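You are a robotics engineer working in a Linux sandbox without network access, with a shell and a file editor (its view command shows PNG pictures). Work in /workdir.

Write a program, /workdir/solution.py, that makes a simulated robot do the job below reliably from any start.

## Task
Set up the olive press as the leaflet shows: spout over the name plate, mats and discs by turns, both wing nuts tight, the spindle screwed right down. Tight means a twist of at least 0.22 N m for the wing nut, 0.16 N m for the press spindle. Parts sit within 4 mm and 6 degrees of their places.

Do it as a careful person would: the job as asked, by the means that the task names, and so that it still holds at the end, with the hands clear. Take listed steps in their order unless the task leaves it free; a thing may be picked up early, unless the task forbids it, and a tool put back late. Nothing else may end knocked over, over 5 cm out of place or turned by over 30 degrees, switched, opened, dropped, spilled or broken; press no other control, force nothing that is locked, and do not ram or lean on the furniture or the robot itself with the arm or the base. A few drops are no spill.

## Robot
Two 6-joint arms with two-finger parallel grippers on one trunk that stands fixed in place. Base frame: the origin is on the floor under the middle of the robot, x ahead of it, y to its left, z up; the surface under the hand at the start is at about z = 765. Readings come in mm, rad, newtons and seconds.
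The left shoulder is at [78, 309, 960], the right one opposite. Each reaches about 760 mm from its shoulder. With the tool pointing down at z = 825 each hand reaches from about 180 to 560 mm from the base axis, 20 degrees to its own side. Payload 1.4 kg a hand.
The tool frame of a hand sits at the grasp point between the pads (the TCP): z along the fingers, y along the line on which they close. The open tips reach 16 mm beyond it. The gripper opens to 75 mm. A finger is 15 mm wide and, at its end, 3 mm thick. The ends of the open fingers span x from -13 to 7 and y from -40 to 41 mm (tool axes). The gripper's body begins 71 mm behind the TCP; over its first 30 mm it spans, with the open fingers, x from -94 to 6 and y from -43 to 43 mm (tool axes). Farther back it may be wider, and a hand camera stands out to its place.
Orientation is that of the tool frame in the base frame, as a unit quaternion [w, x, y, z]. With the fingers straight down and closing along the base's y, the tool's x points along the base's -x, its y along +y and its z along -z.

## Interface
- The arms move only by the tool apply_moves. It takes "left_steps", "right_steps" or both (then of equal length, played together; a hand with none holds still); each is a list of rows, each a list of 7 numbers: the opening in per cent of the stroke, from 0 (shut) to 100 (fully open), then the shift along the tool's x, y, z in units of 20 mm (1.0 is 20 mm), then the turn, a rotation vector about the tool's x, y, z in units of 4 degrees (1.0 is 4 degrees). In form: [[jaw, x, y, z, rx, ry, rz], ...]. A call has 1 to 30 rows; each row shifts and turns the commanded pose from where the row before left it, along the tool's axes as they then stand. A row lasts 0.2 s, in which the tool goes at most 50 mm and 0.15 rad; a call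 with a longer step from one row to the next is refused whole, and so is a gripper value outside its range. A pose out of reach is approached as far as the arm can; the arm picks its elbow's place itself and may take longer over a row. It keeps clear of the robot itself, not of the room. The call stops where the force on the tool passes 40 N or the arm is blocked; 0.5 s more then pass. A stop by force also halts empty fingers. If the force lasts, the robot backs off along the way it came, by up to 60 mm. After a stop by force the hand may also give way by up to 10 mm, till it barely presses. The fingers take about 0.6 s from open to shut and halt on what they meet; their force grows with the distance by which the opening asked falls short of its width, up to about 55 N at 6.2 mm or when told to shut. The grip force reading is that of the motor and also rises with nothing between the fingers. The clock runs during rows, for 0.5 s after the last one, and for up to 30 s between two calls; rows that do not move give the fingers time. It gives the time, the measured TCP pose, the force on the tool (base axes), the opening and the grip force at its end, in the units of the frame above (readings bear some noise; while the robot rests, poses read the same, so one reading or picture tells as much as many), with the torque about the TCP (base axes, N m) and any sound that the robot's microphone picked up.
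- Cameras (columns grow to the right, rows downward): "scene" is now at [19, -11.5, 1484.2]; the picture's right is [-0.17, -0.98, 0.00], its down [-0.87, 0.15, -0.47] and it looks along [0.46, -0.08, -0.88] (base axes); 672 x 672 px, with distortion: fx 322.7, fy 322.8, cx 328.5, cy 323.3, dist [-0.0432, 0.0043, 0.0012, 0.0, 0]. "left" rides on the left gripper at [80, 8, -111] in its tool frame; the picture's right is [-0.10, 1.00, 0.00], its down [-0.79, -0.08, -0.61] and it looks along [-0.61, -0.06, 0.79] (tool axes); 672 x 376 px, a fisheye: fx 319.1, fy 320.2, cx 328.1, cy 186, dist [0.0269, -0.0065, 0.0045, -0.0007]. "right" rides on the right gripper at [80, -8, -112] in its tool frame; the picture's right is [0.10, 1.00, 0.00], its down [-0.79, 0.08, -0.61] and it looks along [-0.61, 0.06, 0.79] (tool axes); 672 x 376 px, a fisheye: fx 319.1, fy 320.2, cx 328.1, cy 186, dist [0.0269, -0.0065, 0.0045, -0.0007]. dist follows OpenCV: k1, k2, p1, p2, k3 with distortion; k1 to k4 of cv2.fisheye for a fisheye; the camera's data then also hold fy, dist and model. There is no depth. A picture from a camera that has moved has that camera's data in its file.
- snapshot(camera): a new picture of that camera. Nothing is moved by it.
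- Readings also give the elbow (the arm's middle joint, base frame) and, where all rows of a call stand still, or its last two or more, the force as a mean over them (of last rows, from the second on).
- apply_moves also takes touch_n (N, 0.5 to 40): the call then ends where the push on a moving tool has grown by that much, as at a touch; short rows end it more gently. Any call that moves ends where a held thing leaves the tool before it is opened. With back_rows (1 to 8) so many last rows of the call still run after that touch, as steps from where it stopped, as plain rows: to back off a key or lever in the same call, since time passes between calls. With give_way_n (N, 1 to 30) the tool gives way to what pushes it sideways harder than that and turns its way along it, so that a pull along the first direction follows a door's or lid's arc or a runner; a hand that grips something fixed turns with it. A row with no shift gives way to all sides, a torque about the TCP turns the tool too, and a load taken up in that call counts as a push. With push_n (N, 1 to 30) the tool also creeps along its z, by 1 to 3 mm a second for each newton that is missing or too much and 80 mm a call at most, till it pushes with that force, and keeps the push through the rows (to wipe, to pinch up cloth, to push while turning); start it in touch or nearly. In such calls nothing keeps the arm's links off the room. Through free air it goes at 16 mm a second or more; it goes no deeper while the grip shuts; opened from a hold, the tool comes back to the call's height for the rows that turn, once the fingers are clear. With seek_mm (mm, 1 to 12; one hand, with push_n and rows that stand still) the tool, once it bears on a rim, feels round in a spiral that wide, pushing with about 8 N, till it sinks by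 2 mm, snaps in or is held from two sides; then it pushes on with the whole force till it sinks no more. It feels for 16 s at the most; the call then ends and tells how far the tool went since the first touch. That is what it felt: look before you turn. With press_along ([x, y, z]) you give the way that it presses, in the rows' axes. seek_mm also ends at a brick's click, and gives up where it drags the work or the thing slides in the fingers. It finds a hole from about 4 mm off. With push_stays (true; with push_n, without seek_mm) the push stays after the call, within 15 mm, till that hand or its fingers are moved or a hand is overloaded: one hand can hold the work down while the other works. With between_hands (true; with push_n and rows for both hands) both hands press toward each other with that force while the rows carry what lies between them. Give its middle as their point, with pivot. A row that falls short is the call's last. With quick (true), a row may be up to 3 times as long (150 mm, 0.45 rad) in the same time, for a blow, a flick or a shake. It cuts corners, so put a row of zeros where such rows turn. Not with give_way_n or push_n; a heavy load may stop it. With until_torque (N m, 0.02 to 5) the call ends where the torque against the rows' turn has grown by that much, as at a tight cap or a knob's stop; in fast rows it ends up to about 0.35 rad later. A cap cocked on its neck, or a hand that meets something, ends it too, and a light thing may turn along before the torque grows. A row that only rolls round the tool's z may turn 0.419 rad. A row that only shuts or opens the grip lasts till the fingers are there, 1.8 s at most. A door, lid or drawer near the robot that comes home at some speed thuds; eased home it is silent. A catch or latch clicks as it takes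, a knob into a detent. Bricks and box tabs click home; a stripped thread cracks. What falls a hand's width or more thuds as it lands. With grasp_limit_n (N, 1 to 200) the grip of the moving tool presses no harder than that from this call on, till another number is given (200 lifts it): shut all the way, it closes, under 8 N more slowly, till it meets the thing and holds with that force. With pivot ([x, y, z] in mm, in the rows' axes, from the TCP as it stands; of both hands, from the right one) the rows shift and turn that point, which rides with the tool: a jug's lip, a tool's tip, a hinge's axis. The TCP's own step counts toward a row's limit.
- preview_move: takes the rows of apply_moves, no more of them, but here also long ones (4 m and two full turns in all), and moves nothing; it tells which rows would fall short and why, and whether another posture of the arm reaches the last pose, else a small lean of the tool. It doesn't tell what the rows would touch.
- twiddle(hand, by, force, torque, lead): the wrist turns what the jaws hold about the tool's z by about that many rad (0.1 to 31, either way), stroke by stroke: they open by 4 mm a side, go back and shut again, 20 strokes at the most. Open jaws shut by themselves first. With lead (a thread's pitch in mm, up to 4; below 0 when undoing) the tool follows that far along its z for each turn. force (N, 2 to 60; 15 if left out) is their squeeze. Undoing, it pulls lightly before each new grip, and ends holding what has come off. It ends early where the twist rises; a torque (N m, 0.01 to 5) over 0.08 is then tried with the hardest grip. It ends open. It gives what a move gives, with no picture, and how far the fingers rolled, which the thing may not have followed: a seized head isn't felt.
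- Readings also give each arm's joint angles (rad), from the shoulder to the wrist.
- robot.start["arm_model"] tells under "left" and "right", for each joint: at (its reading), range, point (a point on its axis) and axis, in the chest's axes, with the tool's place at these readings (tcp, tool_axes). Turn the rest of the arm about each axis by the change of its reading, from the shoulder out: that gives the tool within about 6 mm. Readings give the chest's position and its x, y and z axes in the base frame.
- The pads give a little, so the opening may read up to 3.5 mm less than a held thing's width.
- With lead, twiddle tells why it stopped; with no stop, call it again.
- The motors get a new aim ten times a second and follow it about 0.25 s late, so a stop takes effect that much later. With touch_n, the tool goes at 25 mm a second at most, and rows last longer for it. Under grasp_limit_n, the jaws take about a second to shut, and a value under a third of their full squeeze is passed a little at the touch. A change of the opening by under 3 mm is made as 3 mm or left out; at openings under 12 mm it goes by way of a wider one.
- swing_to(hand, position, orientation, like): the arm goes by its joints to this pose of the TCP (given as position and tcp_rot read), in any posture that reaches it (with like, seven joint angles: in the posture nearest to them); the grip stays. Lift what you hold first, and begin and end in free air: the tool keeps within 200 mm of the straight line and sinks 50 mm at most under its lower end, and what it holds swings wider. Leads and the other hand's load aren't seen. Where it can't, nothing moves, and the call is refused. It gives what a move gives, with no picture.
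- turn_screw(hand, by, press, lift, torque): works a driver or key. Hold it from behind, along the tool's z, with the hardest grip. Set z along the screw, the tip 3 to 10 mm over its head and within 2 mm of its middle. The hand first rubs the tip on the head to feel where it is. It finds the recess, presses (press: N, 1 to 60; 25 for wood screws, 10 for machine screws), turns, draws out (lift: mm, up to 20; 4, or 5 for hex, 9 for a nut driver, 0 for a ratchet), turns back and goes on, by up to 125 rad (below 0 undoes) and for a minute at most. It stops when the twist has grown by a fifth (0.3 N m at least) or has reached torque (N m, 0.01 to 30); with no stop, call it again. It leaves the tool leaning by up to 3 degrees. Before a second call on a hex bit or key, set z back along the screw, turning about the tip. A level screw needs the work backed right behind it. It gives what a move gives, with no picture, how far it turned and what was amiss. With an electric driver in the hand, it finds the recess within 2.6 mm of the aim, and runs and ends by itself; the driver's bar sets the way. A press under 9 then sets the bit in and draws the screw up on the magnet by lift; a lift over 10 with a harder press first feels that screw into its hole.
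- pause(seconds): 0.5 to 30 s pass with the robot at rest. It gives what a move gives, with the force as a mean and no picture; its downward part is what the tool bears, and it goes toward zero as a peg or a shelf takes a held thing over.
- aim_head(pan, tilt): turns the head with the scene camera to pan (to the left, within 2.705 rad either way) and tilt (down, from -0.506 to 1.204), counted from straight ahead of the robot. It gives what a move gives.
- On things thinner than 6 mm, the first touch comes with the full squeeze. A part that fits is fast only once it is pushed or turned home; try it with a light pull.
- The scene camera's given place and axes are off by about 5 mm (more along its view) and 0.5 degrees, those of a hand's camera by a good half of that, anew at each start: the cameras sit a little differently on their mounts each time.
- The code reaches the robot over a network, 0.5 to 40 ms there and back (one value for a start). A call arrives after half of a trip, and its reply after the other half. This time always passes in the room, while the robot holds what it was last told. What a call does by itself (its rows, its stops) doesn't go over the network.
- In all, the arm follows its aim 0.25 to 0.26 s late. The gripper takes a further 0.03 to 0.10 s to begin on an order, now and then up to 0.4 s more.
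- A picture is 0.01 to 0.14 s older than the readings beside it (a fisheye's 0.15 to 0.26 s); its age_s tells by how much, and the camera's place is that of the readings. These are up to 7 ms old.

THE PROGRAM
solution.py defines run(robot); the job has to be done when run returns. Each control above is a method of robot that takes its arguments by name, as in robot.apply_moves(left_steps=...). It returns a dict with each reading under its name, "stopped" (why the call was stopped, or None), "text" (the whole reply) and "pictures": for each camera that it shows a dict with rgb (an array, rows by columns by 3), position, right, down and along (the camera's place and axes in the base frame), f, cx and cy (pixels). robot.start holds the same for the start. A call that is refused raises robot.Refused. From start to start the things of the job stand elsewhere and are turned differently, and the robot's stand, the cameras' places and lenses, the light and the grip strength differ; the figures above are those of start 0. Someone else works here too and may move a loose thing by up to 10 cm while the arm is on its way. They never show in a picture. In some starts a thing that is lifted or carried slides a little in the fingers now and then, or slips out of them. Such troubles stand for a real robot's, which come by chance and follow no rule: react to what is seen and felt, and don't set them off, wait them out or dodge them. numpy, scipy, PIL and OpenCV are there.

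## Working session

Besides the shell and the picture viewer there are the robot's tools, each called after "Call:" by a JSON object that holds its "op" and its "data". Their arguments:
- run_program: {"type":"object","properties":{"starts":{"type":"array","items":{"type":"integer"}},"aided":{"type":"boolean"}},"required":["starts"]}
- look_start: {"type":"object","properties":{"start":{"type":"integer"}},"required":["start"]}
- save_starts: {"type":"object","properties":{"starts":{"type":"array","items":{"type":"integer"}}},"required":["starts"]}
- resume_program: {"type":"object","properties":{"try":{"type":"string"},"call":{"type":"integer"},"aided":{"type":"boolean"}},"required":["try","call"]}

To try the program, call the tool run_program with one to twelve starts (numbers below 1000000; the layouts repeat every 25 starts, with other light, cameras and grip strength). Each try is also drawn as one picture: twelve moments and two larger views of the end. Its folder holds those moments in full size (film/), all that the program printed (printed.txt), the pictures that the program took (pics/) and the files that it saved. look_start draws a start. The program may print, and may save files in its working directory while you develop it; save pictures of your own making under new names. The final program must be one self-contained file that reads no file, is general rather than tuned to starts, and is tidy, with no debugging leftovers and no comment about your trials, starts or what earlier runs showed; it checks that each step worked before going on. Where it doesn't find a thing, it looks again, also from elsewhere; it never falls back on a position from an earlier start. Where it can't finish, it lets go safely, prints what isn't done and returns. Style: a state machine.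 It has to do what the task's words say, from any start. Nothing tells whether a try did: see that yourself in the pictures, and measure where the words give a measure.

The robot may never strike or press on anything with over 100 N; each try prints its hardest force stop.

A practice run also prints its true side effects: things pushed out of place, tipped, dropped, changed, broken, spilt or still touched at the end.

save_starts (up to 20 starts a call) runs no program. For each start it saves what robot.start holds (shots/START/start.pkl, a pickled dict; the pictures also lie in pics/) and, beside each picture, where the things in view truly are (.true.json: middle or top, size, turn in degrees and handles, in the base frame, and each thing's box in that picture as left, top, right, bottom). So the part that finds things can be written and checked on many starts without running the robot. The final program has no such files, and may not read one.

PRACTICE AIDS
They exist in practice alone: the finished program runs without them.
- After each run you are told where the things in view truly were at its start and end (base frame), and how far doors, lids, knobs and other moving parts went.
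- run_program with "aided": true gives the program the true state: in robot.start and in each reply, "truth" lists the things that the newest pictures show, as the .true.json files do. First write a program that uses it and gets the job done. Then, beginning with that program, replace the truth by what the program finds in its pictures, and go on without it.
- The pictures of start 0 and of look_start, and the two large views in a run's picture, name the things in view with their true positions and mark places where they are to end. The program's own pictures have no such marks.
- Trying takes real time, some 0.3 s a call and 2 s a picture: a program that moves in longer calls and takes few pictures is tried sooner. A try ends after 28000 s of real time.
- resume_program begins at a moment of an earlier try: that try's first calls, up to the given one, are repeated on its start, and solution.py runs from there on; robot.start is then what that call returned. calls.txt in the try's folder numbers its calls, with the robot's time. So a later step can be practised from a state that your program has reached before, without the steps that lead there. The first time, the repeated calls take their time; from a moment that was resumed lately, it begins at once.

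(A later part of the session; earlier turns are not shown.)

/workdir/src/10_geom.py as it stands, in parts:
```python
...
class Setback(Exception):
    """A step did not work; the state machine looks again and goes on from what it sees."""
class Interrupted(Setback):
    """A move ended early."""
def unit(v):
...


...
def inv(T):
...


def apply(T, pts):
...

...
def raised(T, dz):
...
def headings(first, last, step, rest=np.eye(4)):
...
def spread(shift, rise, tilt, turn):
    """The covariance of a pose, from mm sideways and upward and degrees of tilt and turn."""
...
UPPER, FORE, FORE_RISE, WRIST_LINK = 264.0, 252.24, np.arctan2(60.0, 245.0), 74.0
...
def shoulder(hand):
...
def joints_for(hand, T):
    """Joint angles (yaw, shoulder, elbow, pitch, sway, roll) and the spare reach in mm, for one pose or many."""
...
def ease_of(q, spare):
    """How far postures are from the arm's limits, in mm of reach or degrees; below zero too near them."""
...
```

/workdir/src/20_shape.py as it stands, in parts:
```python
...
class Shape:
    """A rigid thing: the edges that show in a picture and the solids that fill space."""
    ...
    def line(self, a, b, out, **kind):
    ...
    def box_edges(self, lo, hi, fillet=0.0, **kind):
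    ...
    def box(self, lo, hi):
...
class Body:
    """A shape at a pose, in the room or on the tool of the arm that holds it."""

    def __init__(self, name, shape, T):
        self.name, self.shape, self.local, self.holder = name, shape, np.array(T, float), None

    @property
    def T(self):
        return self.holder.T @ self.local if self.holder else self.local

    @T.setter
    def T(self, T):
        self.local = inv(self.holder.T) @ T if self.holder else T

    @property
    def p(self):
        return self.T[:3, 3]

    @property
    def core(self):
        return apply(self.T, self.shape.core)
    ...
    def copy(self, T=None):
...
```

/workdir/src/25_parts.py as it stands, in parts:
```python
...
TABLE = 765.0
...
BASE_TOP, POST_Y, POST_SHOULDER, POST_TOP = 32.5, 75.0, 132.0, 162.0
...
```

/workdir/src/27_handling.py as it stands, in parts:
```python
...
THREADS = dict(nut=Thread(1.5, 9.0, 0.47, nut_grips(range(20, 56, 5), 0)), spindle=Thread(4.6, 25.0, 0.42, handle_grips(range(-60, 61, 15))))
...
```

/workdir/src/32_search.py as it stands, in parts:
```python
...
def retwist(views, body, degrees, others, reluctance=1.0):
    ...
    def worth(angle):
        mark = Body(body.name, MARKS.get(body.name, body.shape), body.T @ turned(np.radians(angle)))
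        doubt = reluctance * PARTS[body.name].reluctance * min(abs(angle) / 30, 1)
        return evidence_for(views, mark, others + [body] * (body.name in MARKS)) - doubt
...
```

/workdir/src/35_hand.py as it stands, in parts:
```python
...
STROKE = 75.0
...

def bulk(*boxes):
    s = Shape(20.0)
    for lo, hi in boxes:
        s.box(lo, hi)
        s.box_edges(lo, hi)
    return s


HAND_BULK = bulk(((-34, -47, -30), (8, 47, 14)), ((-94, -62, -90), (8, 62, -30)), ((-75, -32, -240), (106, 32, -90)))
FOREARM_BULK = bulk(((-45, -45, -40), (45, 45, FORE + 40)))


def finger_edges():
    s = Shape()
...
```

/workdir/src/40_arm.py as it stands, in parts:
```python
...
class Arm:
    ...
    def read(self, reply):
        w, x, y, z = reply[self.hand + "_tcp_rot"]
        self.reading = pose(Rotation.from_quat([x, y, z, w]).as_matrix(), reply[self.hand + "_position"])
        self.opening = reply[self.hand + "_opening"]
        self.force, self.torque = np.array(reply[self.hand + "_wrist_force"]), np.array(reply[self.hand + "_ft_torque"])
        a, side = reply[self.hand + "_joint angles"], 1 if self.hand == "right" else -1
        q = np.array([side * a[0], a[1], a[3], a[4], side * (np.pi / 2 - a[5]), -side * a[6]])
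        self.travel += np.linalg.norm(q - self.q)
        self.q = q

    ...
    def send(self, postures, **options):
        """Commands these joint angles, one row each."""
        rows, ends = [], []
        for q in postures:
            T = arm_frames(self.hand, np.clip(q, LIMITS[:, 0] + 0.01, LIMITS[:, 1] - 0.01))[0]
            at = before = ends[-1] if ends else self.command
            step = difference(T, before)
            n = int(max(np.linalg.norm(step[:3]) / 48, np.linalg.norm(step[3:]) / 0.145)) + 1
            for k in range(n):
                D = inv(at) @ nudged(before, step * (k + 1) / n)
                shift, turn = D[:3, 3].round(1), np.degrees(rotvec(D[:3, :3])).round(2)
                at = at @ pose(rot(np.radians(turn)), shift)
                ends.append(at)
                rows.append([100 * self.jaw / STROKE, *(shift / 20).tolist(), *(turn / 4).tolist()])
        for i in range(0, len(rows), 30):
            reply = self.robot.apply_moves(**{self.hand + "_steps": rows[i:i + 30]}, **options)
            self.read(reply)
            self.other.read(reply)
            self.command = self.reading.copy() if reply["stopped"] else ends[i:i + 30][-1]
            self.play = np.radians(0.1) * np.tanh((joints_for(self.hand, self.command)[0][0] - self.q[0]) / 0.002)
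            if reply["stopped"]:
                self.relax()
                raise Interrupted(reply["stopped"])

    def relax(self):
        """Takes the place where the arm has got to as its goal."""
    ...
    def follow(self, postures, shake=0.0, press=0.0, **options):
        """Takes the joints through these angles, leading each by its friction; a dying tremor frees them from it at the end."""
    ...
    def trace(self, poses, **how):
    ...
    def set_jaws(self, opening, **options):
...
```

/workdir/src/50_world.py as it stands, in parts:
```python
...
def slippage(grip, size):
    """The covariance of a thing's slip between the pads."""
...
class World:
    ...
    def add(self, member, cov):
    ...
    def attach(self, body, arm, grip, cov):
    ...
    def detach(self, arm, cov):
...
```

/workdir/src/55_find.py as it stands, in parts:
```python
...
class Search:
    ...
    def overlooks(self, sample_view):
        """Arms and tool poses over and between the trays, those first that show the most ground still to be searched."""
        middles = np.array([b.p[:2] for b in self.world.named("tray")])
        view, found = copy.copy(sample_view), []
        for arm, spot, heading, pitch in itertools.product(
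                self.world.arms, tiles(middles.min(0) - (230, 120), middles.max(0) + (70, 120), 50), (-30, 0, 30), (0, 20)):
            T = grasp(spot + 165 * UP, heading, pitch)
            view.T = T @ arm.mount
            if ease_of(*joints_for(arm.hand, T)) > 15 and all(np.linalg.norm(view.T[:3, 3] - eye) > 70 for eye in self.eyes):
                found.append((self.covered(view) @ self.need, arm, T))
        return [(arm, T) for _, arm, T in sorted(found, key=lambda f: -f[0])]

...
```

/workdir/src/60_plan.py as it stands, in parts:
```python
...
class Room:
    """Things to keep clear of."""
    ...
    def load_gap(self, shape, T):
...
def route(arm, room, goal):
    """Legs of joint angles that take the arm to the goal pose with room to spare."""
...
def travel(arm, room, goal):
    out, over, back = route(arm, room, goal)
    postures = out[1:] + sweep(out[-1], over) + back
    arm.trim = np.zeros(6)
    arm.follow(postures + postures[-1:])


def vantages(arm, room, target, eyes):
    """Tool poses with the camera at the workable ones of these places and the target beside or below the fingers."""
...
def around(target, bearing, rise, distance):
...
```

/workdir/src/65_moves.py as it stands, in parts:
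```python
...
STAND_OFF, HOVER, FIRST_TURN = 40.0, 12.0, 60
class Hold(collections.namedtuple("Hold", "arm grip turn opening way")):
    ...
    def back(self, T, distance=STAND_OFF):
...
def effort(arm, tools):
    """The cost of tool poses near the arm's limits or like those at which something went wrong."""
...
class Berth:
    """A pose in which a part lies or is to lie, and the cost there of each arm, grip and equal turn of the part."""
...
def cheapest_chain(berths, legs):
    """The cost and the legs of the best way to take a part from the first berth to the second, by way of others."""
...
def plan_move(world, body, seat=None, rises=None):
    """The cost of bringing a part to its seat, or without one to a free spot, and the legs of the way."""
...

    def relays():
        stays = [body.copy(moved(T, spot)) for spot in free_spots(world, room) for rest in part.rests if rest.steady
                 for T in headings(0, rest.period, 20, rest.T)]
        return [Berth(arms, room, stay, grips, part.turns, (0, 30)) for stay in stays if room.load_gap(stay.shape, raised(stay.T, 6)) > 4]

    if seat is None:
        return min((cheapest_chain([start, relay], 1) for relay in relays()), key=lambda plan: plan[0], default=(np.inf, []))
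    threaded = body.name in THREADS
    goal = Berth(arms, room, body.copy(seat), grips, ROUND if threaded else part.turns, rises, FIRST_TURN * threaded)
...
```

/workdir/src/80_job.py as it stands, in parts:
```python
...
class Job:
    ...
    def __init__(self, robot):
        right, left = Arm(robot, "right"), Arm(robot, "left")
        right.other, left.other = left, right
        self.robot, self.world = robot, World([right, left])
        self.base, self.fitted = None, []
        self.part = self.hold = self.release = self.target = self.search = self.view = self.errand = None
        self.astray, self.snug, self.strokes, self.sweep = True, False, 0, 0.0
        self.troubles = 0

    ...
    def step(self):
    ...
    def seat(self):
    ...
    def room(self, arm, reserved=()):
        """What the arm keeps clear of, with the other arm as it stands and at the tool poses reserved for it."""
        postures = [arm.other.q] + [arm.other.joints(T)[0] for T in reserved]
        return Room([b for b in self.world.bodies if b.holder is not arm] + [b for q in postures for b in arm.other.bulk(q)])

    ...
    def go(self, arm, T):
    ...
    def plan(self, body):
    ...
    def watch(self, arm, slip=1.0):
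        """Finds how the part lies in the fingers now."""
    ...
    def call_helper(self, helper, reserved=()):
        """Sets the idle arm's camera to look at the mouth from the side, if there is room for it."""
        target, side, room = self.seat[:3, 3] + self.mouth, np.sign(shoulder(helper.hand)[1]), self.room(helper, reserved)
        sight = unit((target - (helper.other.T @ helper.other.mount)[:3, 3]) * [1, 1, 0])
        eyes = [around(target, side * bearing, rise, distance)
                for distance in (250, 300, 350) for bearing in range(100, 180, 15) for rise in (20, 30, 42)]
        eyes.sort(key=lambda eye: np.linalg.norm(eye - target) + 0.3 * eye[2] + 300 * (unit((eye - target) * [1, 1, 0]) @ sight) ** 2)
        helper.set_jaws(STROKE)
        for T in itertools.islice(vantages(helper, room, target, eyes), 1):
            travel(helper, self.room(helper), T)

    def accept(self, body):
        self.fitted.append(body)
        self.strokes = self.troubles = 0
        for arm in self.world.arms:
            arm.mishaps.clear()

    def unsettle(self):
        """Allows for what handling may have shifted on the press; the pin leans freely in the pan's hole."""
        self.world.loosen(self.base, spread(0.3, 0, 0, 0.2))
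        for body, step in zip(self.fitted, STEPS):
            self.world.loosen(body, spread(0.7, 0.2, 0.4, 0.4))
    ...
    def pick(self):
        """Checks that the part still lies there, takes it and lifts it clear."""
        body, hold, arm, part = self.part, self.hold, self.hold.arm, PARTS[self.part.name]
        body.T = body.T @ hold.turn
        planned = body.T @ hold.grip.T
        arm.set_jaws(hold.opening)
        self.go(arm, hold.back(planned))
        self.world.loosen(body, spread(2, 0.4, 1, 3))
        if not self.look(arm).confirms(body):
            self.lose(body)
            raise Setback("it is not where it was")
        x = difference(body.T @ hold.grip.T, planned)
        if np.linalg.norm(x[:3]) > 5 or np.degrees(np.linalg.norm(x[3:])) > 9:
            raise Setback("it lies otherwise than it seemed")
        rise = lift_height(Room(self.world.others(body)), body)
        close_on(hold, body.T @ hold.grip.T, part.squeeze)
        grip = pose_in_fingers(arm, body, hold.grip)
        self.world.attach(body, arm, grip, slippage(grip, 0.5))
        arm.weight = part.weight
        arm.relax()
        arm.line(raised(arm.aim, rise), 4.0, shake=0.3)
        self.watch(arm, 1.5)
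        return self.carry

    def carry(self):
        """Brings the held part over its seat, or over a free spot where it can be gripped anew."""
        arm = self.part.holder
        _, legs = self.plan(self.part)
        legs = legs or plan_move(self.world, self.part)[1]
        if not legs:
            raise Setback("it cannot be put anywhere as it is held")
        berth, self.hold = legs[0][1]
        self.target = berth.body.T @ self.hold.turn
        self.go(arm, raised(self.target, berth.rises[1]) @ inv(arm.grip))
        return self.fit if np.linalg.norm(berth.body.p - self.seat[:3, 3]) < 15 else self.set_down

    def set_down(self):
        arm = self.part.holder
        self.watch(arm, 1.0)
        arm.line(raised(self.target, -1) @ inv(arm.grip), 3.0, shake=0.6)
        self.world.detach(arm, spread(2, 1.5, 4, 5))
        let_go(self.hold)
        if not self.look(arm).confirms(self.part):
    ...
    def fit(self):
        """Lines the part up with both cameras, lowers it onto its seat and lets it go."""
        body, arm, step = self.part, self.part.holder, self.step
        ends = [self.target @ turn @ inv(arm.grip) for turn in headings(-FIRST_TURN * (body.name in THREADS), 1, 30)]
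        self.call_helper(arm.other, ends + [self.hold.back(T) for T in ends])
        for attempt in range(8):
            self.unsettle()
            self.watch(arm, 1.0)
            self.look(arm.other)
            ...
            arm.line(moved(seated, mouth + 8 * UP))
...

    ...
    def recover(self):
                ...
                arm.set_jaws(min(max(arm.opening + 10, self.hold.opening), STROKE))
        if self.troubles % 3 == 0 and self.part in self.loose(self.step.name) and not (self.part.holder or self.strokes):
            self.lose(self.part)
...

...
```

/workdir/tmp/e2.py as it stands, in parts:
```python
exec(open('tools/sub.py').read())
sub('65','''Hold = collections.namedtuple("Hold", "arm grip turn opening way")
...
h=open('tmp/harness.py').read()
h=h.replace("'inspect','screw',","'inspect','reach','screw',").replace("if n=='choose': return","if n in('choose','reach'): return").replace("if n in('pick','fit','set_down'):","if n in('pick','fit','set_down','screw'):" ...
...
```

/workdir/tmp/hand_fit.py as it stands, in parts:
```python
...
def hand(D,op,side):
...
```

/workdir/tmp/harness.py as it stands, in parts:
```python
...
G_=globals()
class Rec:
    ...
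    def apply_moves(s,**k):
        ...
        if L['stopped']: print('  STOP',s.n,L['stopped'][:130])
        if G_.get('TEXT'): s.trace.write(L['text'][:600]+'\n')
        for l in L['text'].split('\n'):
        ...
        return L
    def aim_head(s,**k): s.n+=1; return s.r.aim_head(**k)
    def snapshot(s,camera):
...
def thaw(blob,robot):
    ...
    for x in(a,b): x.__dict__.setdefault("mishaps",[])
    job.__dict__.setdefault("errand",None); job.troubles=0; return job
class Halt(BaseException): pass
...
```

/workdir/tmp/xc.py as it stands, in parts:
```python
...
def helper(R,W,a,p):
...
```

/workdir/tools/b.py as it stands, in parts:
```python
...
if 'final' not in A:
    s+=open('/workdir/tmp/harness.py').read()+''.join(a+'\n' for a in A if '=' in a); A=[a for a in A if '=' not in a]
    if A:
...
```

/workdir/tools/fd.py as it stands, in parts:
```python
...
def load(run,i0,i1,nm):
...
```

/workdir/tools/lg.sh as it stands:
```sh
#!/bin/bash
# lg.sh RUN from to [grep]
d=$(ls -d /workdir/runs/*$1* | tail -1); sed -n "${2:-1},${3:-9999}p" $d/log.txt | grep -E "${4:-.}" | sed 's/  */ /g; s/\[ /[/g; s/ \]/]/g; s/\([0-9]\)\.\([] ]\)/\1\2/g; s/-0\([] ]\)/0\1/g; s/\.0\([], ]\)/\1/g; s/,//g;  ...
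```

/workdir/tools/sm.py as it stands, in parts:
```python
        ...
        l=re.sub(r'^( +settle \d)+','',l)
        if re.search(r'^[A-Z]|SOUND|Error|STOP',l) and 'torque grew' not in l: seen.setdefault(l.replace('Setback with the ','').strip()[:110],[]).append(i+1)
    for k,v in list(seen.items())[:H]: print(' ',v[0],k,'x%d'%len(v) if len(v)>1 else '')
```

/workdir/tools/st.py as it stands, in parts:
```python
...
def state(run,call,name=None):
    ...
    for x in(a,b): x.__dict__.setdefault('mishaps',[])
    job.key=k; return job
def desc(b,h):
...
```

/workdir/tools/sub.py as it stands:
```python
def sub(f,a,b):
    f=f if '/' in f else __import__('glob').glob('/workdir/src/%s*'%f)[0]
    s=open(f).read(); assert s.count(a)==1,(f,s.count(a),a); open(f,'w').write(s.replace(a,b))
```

```bash
cd /workdir; cp -r src tmp/src_bak2; cat > tmp/ed.py <<'EOF'
exec(open('tools/sub.py').read())
sub('40','''        a, side = reply[self.hand + "_joint angles"], 1 if self.hand == "right" else -1
''','''        self.angles = a = reply[self.hand + "_joint angles"]
        side = 1 if self.hand == "right" else -1
''')
sub('40','''            self.command = self.reading.copy() if reply["stopped"] else ends[i:i + 30][-1]
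''','''            stopped = reply["stopped"] or "out of reach" in reply["text"] and "the %s arm fell short" % self.hand
            self.command = self.reading.copy() if stopped else ends[i:i + 30][-1]
''')
sub('40','''            if reply["stopped"]:
                self.relax()
                raise Interrupted(reply["stopped"])
''','''            if stopped:
                self.relax()
                raise Interrupted(stopped)

    def restate(self):
        """Gives the robot the commanded pose outright; rows count from it, and a stop leaves it only roughly known."""
        x, y, z, w = Rotation.from_matrix(self.command[:3, :3]).as_quat().tolist()
        with contextlib.suppress(self.robot.Refused):
            self.read(self.robot.swing_to(hand=self.hand, position=self.command[:3, 3].tolist(), orientation=[w, x, y, z],
                                          like=list(self.angles)))
''')
sub('60','''    arm.trim = np.zeros(6)
    arm.follow(postures''','''    arm.restate()
    arm.trim = np.zeros(6)
    arm.follow(postures''')
sub('35','''def bulk(*boxes):
    s = Shape(20.0)
    for lo, hi in boxes:
        s.box(lo, hi)
        s.box_edges(lo, hi)
    return s


HAND_BULK = bulk(((-34, -47, -30), (8, 47, 14)), ((-94, -62, -90), (8, 62, -30)), ((-75, -32, -240), (106, 32, -90)))
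FOREARM_BULK = bulk(((-45, -45, -40), (45, 45, FORE + 40)))
''','''def bulk(*boxes):
    """A part of the robot, with the margin that the robot keeps from itself."""
    s = Shape(20.0)
    for lo, hi in boxes:
        s.box(np.subtract(lo, 25), np.add(hi, 25))
        s.box_edges(np.subtract(lo, 25), np.add(hi, 25))
    return s


HAND_BULK = bulk(((-34, -47, -30), (8, 47, 14)), ((-94, -62, -90), (8, 62, -30)), ((-75, -32, -240), (106, 32, -90)))
FOREARM_BULK = bulk(((-45, -45, -40), (45, 45, FORE + 40)))
TRUNK = Body("trunk", bulk(((0, -370, TABLE), (130, 370, 980))), np.eye(4))
''')
sub('80','''        return Room([b for b in self.world.bodies if b.holder is not arm] + [b for q in postures for b in arm.other.bulk(q)])''',
'''        robot = [TRUNK] + [b for q in postures for b in arm.other.bulk(q)]
        return Room([b for b in self.world.bodies if b.holder is not arm] + robot)''')
sub('55','''if ease_of(*joints_for(arm.hand, T)) > 15 and all(''','''if effort(arm, T[None])[0] < 2 and all(''')
sub('32','''* min(abs(angle) / 30, 1)''','''* min(np.sqrt(abs(angle) / 30), 1)''')
sub('tmp/harness.py','''    def aim_head(s,**k)''','''    def swing_to(s,**k):
        s.n+=1; h=k['hand']; b=np.array(s.last[h+'_position'])
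        try: s.last=L=s.r.swing_to(**k)
        except s.Refused as e: print('  SWING refused',s.n,str(e)[:200]); raise
        d=np.array(L[h+'_position'])-b; s.trace.write('%d %s swing %s open %.1f %s\\n'%(s.n,h[0],d,L[h+'_opening'],L['stopped'] or ''))
        if L['stopped'] or np.linalg.norm(d)>6: print('  SWING',s.n,d,L['stopped'])
        return L
    def aim_head(s,**k)''')
sub('tmp/harness.py','''        if G_.get('TEXT')''','''        if 'out of reach' in L['text']: print('  SHORT',s.n,[l for l in L['text'].split('\\n') if 'out of reach' in l][0][-130:])
        if G_.get('TEXT')''')
EOF
python tmp/ed.py; sed -i "s/SOUND|Error|STOP/SOUND|Error|STOP|SHORT|SWING/" tools/sm.py
cat > tmp/hv.py <<'EOF'
# helper vantage statistics over logged fit states
exec(open('tools/st.py').read())
import re
def trial(j,far):
    body, arm = j.part, j.part.holder; helper=arm.other
    ends = [j.target @ turn @ inv(arm.grip) for turn in headings(-FIRST_TURN * (body.name in THREADS), 1, 30)]
    got=[]
    G=globals(); tr=G['travel']; G['travel']=lambda a,r,T:(got.append(T),route(a,r,T)); helper.set_jaws=lambda *a:None
    try: j.call_helper(helper, ends + [j.hold.back(T) for T in ends])
    except Setback as e: return 'NOWAY'
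    finally: G['travel']=tr
    if not got: return 'NONE'
    v=(got[0]@helper.mount)[:3,3]-j.seat[:3,3]-j.mouth; s=(arm.T@arm.mount)[:3,3]-j.seat[:3,3]-j.mouth
    return '%d/%d'%(np.linalg.norm(v),np.degrees(np.arccos(unit(v*[1,1,0])@unit(s*[1,1,0]))))
for run in sys.argv[1:]:
    d=sorted(glob.glob('/workdir/runs/*%s*/'%run))[-1]; S=pickle.load(open(d+'states.pkl','rb')); out=[]; seen=set()
    for k in S:
        if k[1]=='fit':
            j=state(run,k[0],'fit')
            if len(j.fitted) in seen: continue
            seen.add(len(j.fitted)); out.append(j.step.name[:2]+j.part.holder.hand[0]+trial(j,0))
    print(run[-3:],*out,flush=True)
EOF
export OMP_NUM_THREADS=1; time (python tmp/hv.py 028_start100 028_start103 028_start105 028_start116 & python tmp/hv.py 028_start117 028_start121 028_start124 028_start113; wait)
```

```text
100 pal249/75 pir250/68 mar300/93 dil300/89 mar300/73 dil300/88 mal300/87 blr300/94 bel250/96 nur300/99 nur299/95 spl250/66
117 pal299/86 pir250/73 mar300/94 dil300/91 mar299/84 dil299/96 mal300/86 blr299/93 bel250/95 nur300/100 nur300/88 spr300/76
103 pal299/88 pir299/82 mar300/93 dil299/94 mar300/87 dil300/89 mal299/94 blr250/69 ber350/90 nur300/99 nur300/87 spr300/98
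105 pal249/72 pir300/96 mal250/82 dil299/93 mal300/87 dil300/93 mar299/91 blr250/72 bel250/96Traceback (most recent call last):
  File "/workdir/tmp/hv.py", line 16, in <module>
    d=sorted(glob.glob('/workdir/runs/*%s*/'%run))[-1]; S=pickle.load(open(d+'states.pkl','rb')); out=[]; seen=set()
                                                                      ~~~~^^^^^^^^^^^^^^^^^^^^^
FileNotFoundError: [Errno 2] No such file or directory: '/workdir/runs/028_start121/states.pkl'
Traceback (most recent call last):
  File "/workdir/tmp/hv.py", line 16, in <module>
    d=sorted(glob.glob('/workdir/runs/*%s*/'%run))[-1]; S=pickle.load(open(d+'states.pkl','rb')); out=[]; seen=set()
                                                                      ~~~~^^^^^^^^^^^^^^^^^^^^^
FileNotFoundError: [Errno 2] No such file or directory: '/workdir/runs/028_start116/states.pkl'

real	0m8.877s
user	0m12.350s
sys	0m0.469s
```

```bash
cd /workdir; cat > tmp/ed.py <<'EOF'
exec(open('tools/sub.py').read())
sub('65','''    def relays():
''','''    def relays(drop=0):
''')
sub('65','''        return [Berth(arms, room, stay, grips, part.turns, (0, 30)) for stay in stays if room.load_gap(stay.shape, raised(stay.T, 6)) > 4]

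    if seat is None:
        return min((cheapest_chain([start, relay], 1) for relay in relays()), key=lambda plan: plan[0], default=(np.inf, []))
''','''        return [Berth(arms, room, stay, grips, part.turns, (drop, drop + 30))
                for stay in stays if room.load_gap(stay.shape, raised(stay.T, 6)) > 4]

    if seat is None:
        for drop in (0, 6, 15, 35):
            plans = [plan for relay in relays(drop) for plan in [cheapest_chain([start, relay], 1)] if plan[1]]
            if plans:
                return min(plans, key=lambda plan: plan[0])
        return np.inf, []
''')
sub('80','''        self.part = self.hold = self.release = self.target = self.search = self.view = self.errand = None
        self.astray, self.snug, self.strokes, self.sweep = True, False, 0, 0.0
''','''        self.part = self.hold = self.release = self.berth = self.search = self.view = self.errand = None
        self.astray, self.regrip, self.snug, self.strokes, self.sweep = True, False, False, 0, 0.0
''')
sub('80','''    @property
    def unscrewed(self):''','''    @property
    def target(self):
        """The pose in which the held part is to come to rest."""
        return self.berth.body.T @ self.hold.turn

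    @property
    def unscrewed(self):''')
sub('80','''        """Sets the idle arm's camera to look at the mouth from the side, if there is room for it."""
        target, side, room = self.seat[:3, 3] + self.mouth, np.sign(shoulder(helper.hand)[1]), self.room(helper, reserved)
        sight = unit((target - (helper.other.T @ helper.other.mount)[:3, 3]) * [1, 1, 0])
        eyes = [around(target, side * bearing, rise, distance)
                for distance in (250, 300, 350) for bearing in range(100, 180, 15) for rise in (20, 30, 42)]
        eyes.sort(key=lambda eye: np.linalg.norm(eye - target) + 0.3 * eye[2] + 300 * (unit((eye - target) * [1, 1, 0]) @ sight) ** 2)
        helper.set_jaws(STROKE)
        for T in itertools.islice(vantages(helper, room, target, eyes), 1):
            travel(helper, self.room(helper), T)
''','''        """Sets the idle arm's camera to look at the mouth from the side, from a new place, if there is room for it."""
        side = np.sign(shoulder(helper.hand)[1])
        target = apply(self.seat, (0, side * POST_Y * (self.step.name == "beam"), 0)) + self.mouth
        now, sight = (helper.T @ helper.mount)[:3, 3], unit((target - (helper.other.T @ helper.other.mount)[:3, 3]) * [1, 1, 0])

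        def drawback(eye):
            alike = (unit((eye - target) * [1, 1, 0]) @ sight) ** 2 + (np.linalg.norm(eye - now) < 70)
            return np.linalg.norm(eye - target) + 0.3 * eye[2] + 300 * alike

        eyes = [around(target, side * bearing, rise, distance)
                for distance in (250, 300, 350) for bearing in range(100, 180, 15) for rise in (20, 30, 42)]
        helper.set_jaws(STROKE)
        for T in itertools.islice(vantages(helper, self.room(helper, reserved), target, sorted(eyes, key=drawback)), 4):
            with contextlib.suppress(Setback):
                return travel(helper, self.room(helper), T)
''')
sub('80','''        self.world.attach(body, arm, grip, slippage(grip, 0.5))
        arm.weight = part.weight
''','''        self.world.attach(body, arm, grip, slippage(grip, 0.5))
        arm.weight, self.regrip = part.weight, False
''')
sub('80','''        _, legs = self.plan(self.part)
        legs = legs or plan_move(self.world, self.part)[1]
        if not legs:
            raise Setback("it cannot be put anywhere as it is held")
        berth, self.hold = legs[0][1]
        self.target = berth.body.T @ self.hold.turn
        self.go(arm, raised(self.target, berth.rises[1]) @ inv(arm.grip))
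        return self.fit if np.linalg.norm(berth.body.p - self.seat[:3, 3]) < 15 else self.set_down

    def set_down(self):
        arm = self.part.holder
        self.watch(arm, 1.0)
        arm.line(raised(self.target, -1) @ inv(arm.grip), 3.0, shake=0.6)
        self.world.detach(arm, spread(2, 1.5, 4, 5))
''','''        legs = not self.regrip and self.plan(self.part)[1] or plan_move(self.world, self.part)[1]
        if not legs:
            raise Setback("it cannot be put anywhere as it is held")
        self.berth, self.hold = legs[0][1]
        self.go(arm, raised(self.target, self.berth.rises[1]) @ inv(arm.grip))
        return self.fit if np.linalg.norm(self.berth.body.p - self.seat[:3, 3]) < 15 else self.set_down

    def set_down(self):
        """Puts the held part down on a free spot."""
        arm, drop = self.part.holder, self.berth.rises[0]
        self.watch(arm, 1.0)
        arm.line(raised(self.target, drop - 1) @ inv(arm.grip), 3.0, shake=0.6)
        self.world.detach(arm, spread(2, 1.5, 4, 5))
        self.part.T = raised(self.part.T, -drop)
''')
sub('80','''        self.call_helper(arm.other, ends + [self.hold.back(T) for T in ends])
        for attempt in range(8):
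''','''        for attempt in range(6):
            if attempt % 2 == 0:
                self.call_helper(arm.other, ends + [self.hold.back(T) for T in ends])
''')
sub('80','''        if self.troubles % 3 == 0 and self.part in''','''        self.regrip |= self.troubles % 2 == 0
        if self.troubles % 3 == 0 and self.part in''')
sub('80','''        for arm in self.world.arms:
            with contextlib.suppress(Setback, self.robot.Refused):
                for _, (berth, self.hold) in plan_move(self.world, arm.held)[1] if arm.held else ():
                    self.target = berth.body.T @ self.hold.turn
                    self.go(arm, raised(self.target, 30) @ inv(arm.grip))
                    self.set_down()
            with contextlib''','''        self.regrip = True
        with contextlib.suppress(Setback, self.robot.Refused):
            if self.part and self.part.holder:
                self.carry()
                self.set_down()
        for arm in self.world.arms:
            with contextlib''')
sub('tmp/harness.py','''job.__dict__.setdefault("errand",None)''','''job.__dict__.setdefault("regrip",False); [x.read(robot.start) for x in (a,b)]''')
sub('tools/st.py','''    job.key=k''','''    job.__dict__.setdefault('regrip',False)
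    if 'berth' not in job.__dict__ and job.__dict__.get('target') is not None and job.hold: job.berth=type('B',(),dict(body=Body('x',None,job.__dict__['target']@inv(job.hold.turn))))
    job.key=k''')
EOF
python tmp/ed.py; export OMP_NUM_THREADS=1; python tmp/hv.py 028_start100 028_start103 028_start105 028_start124 028_start113 | tr ' ' '\n' | grep be; cat > tmp/t.py <<'EOF'
exec(open('tools/st.py').read())
j=state('028_start105',311,'carry'); t=time.time(); c,legs=plan_move(j.world,j.part); b,h=legs[0][1]; print(c,b.rises,b.body.p,desc(b,h),time.time()-t)
EOF
python tmp/t.py
```

```text
bel267/114
ber316/81
bel266/113
ber267/116
12.424979776106062 (6, 36) [371.11 -30.   765.  ] l w33 p52 h-15 1.039111614227295Traceback (most recent call last):
  File "/workdir/tmp/hv.py", line 16, in <module>
    d=sorted(glob.glob('/workdir/runs/*%s*/'%run))[-1]; S=pickle.load(open(d+'states.pkl','rb')); out=[]; seen=set()
                                                                      ~~~~^^^^^^^^^^^^^^^^^^^^^
FileNotFoundError: [Errno 2] No such file or directory: '/workdir/runs/028_start113/states.pkl'
```

```bash
cd /workdir; cat > tmp/ed.py <<'EOF'
exec(open('tools/sub.py').read())
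sub('tmp/harness.py','''; [x.read(robot.start) for x in (a,b)]''','''; [x.__dict__.setdefault('angles',[s*x.q[0],x.q[1],0.,x.q[2],x.q[3],np.pi/2-s*x.q[4],-s*x.q[5]]) for x,s in ((a,1),(b,-1))]''')
EOF
python tmp/ed.py; python tools/b.py LAST=60
```

```text
(no output)
```

Call:
{"op": "run_program", "data": {"starts": [104], "aided": true}}

```text
start 104: the program ran to its end; ended at 147 s after 61 calls; force stops 0; side effects: none; picture: runs/032_start104/film.png
truly, at the start (base frame, mm): olive press base middle [511.0, -60.0, 846.0], turned -90.0 degrees; oil pan middle [347.0, 224.0, 783.0], turned -20.0 degrees; centre pin middle [345.0, 118.0, 809.0], turned -90.0 degrees; steel disc middle [535.0, 124.0, 787.0], turned -90.0 degrees; filled olive mat middle [435.0, 124.0, 791.0], turned -90.0 degrees; steel disc middle [445.0, 224.0, 787.0], turned -90.0 degrees; filled olive mat middle [540.0, 224.0, 791.0], turned -90.0 degrees; filled olive mat middle [426.0, -238.0, 791.0], turned -91.0 degrees; cross beam middle [330.0, -306.0, 791.0], turned -91.0 degrees; pressing block middle [529.0, -357.0, 786.0], turned -91.0 degrees; wing nut middle [445.0, -375.0, 784.0], turned 144.0 degrees; wing nut middle [395.0, -408.0, 785.0], turned 77.0 degrees; press spindle middle [564.0, -261.0, 785.0], turned -5.0 degrees; press part tray middle [440.0, 189.0, 778.0], turned -90.0 degrees; press part tray middle [430.0, -308.0, 780.0], turned -91.0 degrees
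truly, at the end (base frame, mm): olive press base middle [511.0, -60.0, 846.0], turned -90.0 degrees; oil pan middle [496.0, -61.0, 807.0], turned -87.0 degrees; centre pin middle [346.0, 118.0, 809.0], turned -90.0 degrees; steel disc middle [536.0, 124.0, 787.0], turned -90.0 degrees; filled olive mat middle [436.0, 124.0, 791.0], turned -90.0 degrees; steel disc middle [445.0, 224.0, 787.0], turned -90.0 degrees; filled olive mat middle [540.0, 224.0, 791.0], turned -90.0 degrees; filled olive mat middle [426.0, -238.0, 791.0], turned -91.0 degrees; cross beam middle [330.0, -306.0, 791.0], turned -91.0 degrees; pressing block middle [529.0, -357.0, 786.0], turned -91.0 degrees; wing nut middle [445.0, -375.0, 784.0], turned 144.0 degrees; wing nut middle [395.0, -408.0, 785.0], turned 77.0 degrees; press spindle middle [564.0, -261.0, 785.0], turned -5.0 degrees; press part tray middle [430.0, -308.0, 780.0], turned -91.0 degrees; press part tray middle [440.0, 189.0, 778.0], turned -90.0 degrees; olive press leaflet middle [738.0, -43.0, 898.0], turned -84.0 degrees
```

```bash
cd /workdir; grep swing runs/032_start104/trace.txt; W=140 tools/lg.sh 032_start104 18 60
```

```text
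1 r swing [0.2 0.1 0. ] open 75.0 
3 l swing [0. 0. 0.] open 75.0 
7 r swing [-0.7 -0.1 -1.4] open 75.0 
10 r swing [-0.4  0.1 -1.1] open 75.0 
13 r swing [0.  0.1 0. ] open 75.0 
15 l swing [ 0.   0.4 -0.2] open 75.0 
18 l swing [-0.4  0.   0.1] open 75.0 
21 l swing [-0.3 -1.1  0.3] open 75.0 
23 r swing [ 0.5  0.2 -0.2] open 75.0 
27 r swing [ 0.  -0.1  0. ] open 75.0 
29 l swing [-1.1  0.2  0.3] open 75.0 
39 l swing [0. 0. 0.] open 54.7 
42 r swing [-0.3  1.6  1.4] open 75.0 
58 l swing [0.1 1.9 2.2] open 72.6 
61 r swing [-0.1  0.2  0.2] open 28.3 
 [5]r base 0.63/300 tray 0.77/116 tray 0.65/111 
25 80s LOCATE pan 
 found disc [531.9 121.3 786.6] y-1 t2.5
25 81s PICK pan left w58 o74 p30 h10
 [6]l pan 0.67/286 d0.5/1.1 [349.5 236 773.9] y69 t0.1 T [347 224] z773 y-20 t0
 closed 54.7 miss [0.8 0.1 1.2]
 [7]l pan 0.67/231 d3.2/5.5 [352.4 237.2 797.1] y74 t0.4 T [351 225] z796 y-14 t0
38 110s CARRY pan 
41 121s FIT pan left w56 o72 p30 h-65
 [8]l pan 0.70/212 d4.0/0.4 [505.9 -62.2 813.6] y0 t0.4 T [494 -60] z812 y-88 t0
 [9]r pan 0.53/94 d1.2/0.4 [505.8 -61.1 813.5] y-1 t0.4 T [494 -60] z812 y-88 t0
 settle 4 lower True mouth [0 0 5.6] from [-3 -2.4 3.9] to [-0.8 -1.3 1.2]
54 152s INSPECT pan 
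 [10]r pan 0.60/143 d2.1/2.9 [507.7 -61.5 796.9] y3 t0.3 T [496 -61] z797 y-87 t0
 [11]l pan 0.76/253 d0.4/0.9 [508 -61.9 796.9] y2 t0.1 T [496 -61] z797 y-87 t0
56 155s PICK pin right w12 o28 p21 h-0
```

```bash
cd /workdir; grep -E "^(39|4[0-9]|5[0-4]) " runs/032_start104/trace.txt | cut -c1-130; grep -h -A4 "FIT pan" runs/028_start*/log.txt | grep settle | sed 's/  */ /g' | cut -c1-110
```

```text
39 l swing [0. 0. 0.] open 54.7 
40 l travel<go<carry rows30  pos[504.4, -73.3, 863.2] open 54.7 grip 37 F[-3.4, 3.4, -2.5] tz 0.01
41 l travel<go<carry rows2  pos[509.0, -69.2, 850.2] open 54.7 grip 37 F[0.0, -0.5, -1.4] tz 0.01
42 r swing [-0.3  1.6  1.4] open 75.0 
43 r travel<call_helper<fit rows22  pos[359.9, -207.6, 853.0] open 75.0 grip 0 F[-1.1, -0.2, 0.4] tz 0.02
46 l line<fit rows1  pos[509.4, -69.0, 846.3] open 54.7 grip 37 F[2.4, -0.5, -1.7] tz -0.02
47 l line<settle rows10  pos[510.4, -69.9, 840.8] open 54.7 grip 37 F[-0.8, 0.3, -2.1] tz 0.03
48 l line<settle rows10  pos[510.7, -71.6, 845.0] open 54.7 grip 37 F[1.3, -0.5, -2.0] tz -0.02
49 l line<settle rows10  pos[511.2, -69.1, 843.3] open 54.7 grip 37 F[-1.6, 2.2, -2.3] tz 0.00
50 l line<settle rows10  pos[508.5, -72.4, 844.2] open 54.7 grip 37 F[-8.0, 6.9, -2.3] tz -0.06
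51 l line<lower_into rows9  pos[511.0, -70.1, 838.0] open 54.7 grip 37 F[-1.4, 1.0, -2.7] tz 0.01
52 l line<lower_into rows8  pos[510.2, -71.7, 836.6] open 54.7 grip 37 F[-0.4, 1.4, -2.3] tz -0.04
53 l let_go<fit rows4  pos[509.8, -71.7, 837.3] open 72.6 grip 0 F[-0.7, 0.8, 0.9] tz 0.01
54 l let_go<fit rows8  pos[509.8, -71.2, 873.3] open 72.6 grip 0 F[2.5, -2.6, 0.6] tz -0.02
 settle 4 lower True mouth [0. 0. 5.6] from [-1.1 1. 0.9] to [ 0.6 -1.1 2. ]
 settle 3 lower True mouth [0. 0. 5.6] from [-0. -0.1 3.1] to [-0.1 0. 0.8]
 settle 4 lower True mouth [0. 0. 5.6] from [-0.3 -0.7 3.5] to [ 0.3 -0.9 0.5]
 settle 4 lower True mouth [0. 0. 5.6] from [-0.6 -0.1 1.5] to [-0.3 -2.2 2.1]
 settle 4 lower True mouth [0. 0. 5.6] from [ 0.9 -0.4 3.8] to [-0.5 1.2 1. ]
 settle 4 lower True mouth [ 0. -0. 5.6] from [0.2 0.3 1.4] to [-0.7 -1.1 -0.7]
 settle 4 lower True mouth [ 0. -0. 5.6] from [ 0.3 -0.8 1.3] to [0.4 0.4 2. ]
 settle 4 lower True mouth [ 0. -0. 5.6] from [ 0.4 -0.4 2.1] to [ 0.5 0.4 -0.3]
 settle 4 lower True mouth [0. 0. 5.6] from [-0.3 -1. 5. ] to [ 0.4 -0.4 -0.1]
 settle 4 lower True mouth [0. 0. 5.6] from [ 0.9 -2. 3.4] to [ 1.6 -1. 0.2]
 settle 4 lower True mouth [0. 0. 5.6] from [-1. -1.8 3.3] to [ 0.4 -1.7 2.2]
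 settle 4 lower True mouth [0. 0. 5.6] from [0.9 0.8 4.7] to [ 0.6 -0.9 1.5]
 settle 4 lower True mouth [ 0. -0. 5.6] from [-1.6 -0.8 3.1] to [ 0.6 -0.2 -0.2]
 settle 4 lower True mouth [0. 0. 5.6] from [-0. -0.9 3.3] to [0.4 1. 1.4]
```

```bash
cd /workdir; python tools/b.py
```

```text
(no output)
```

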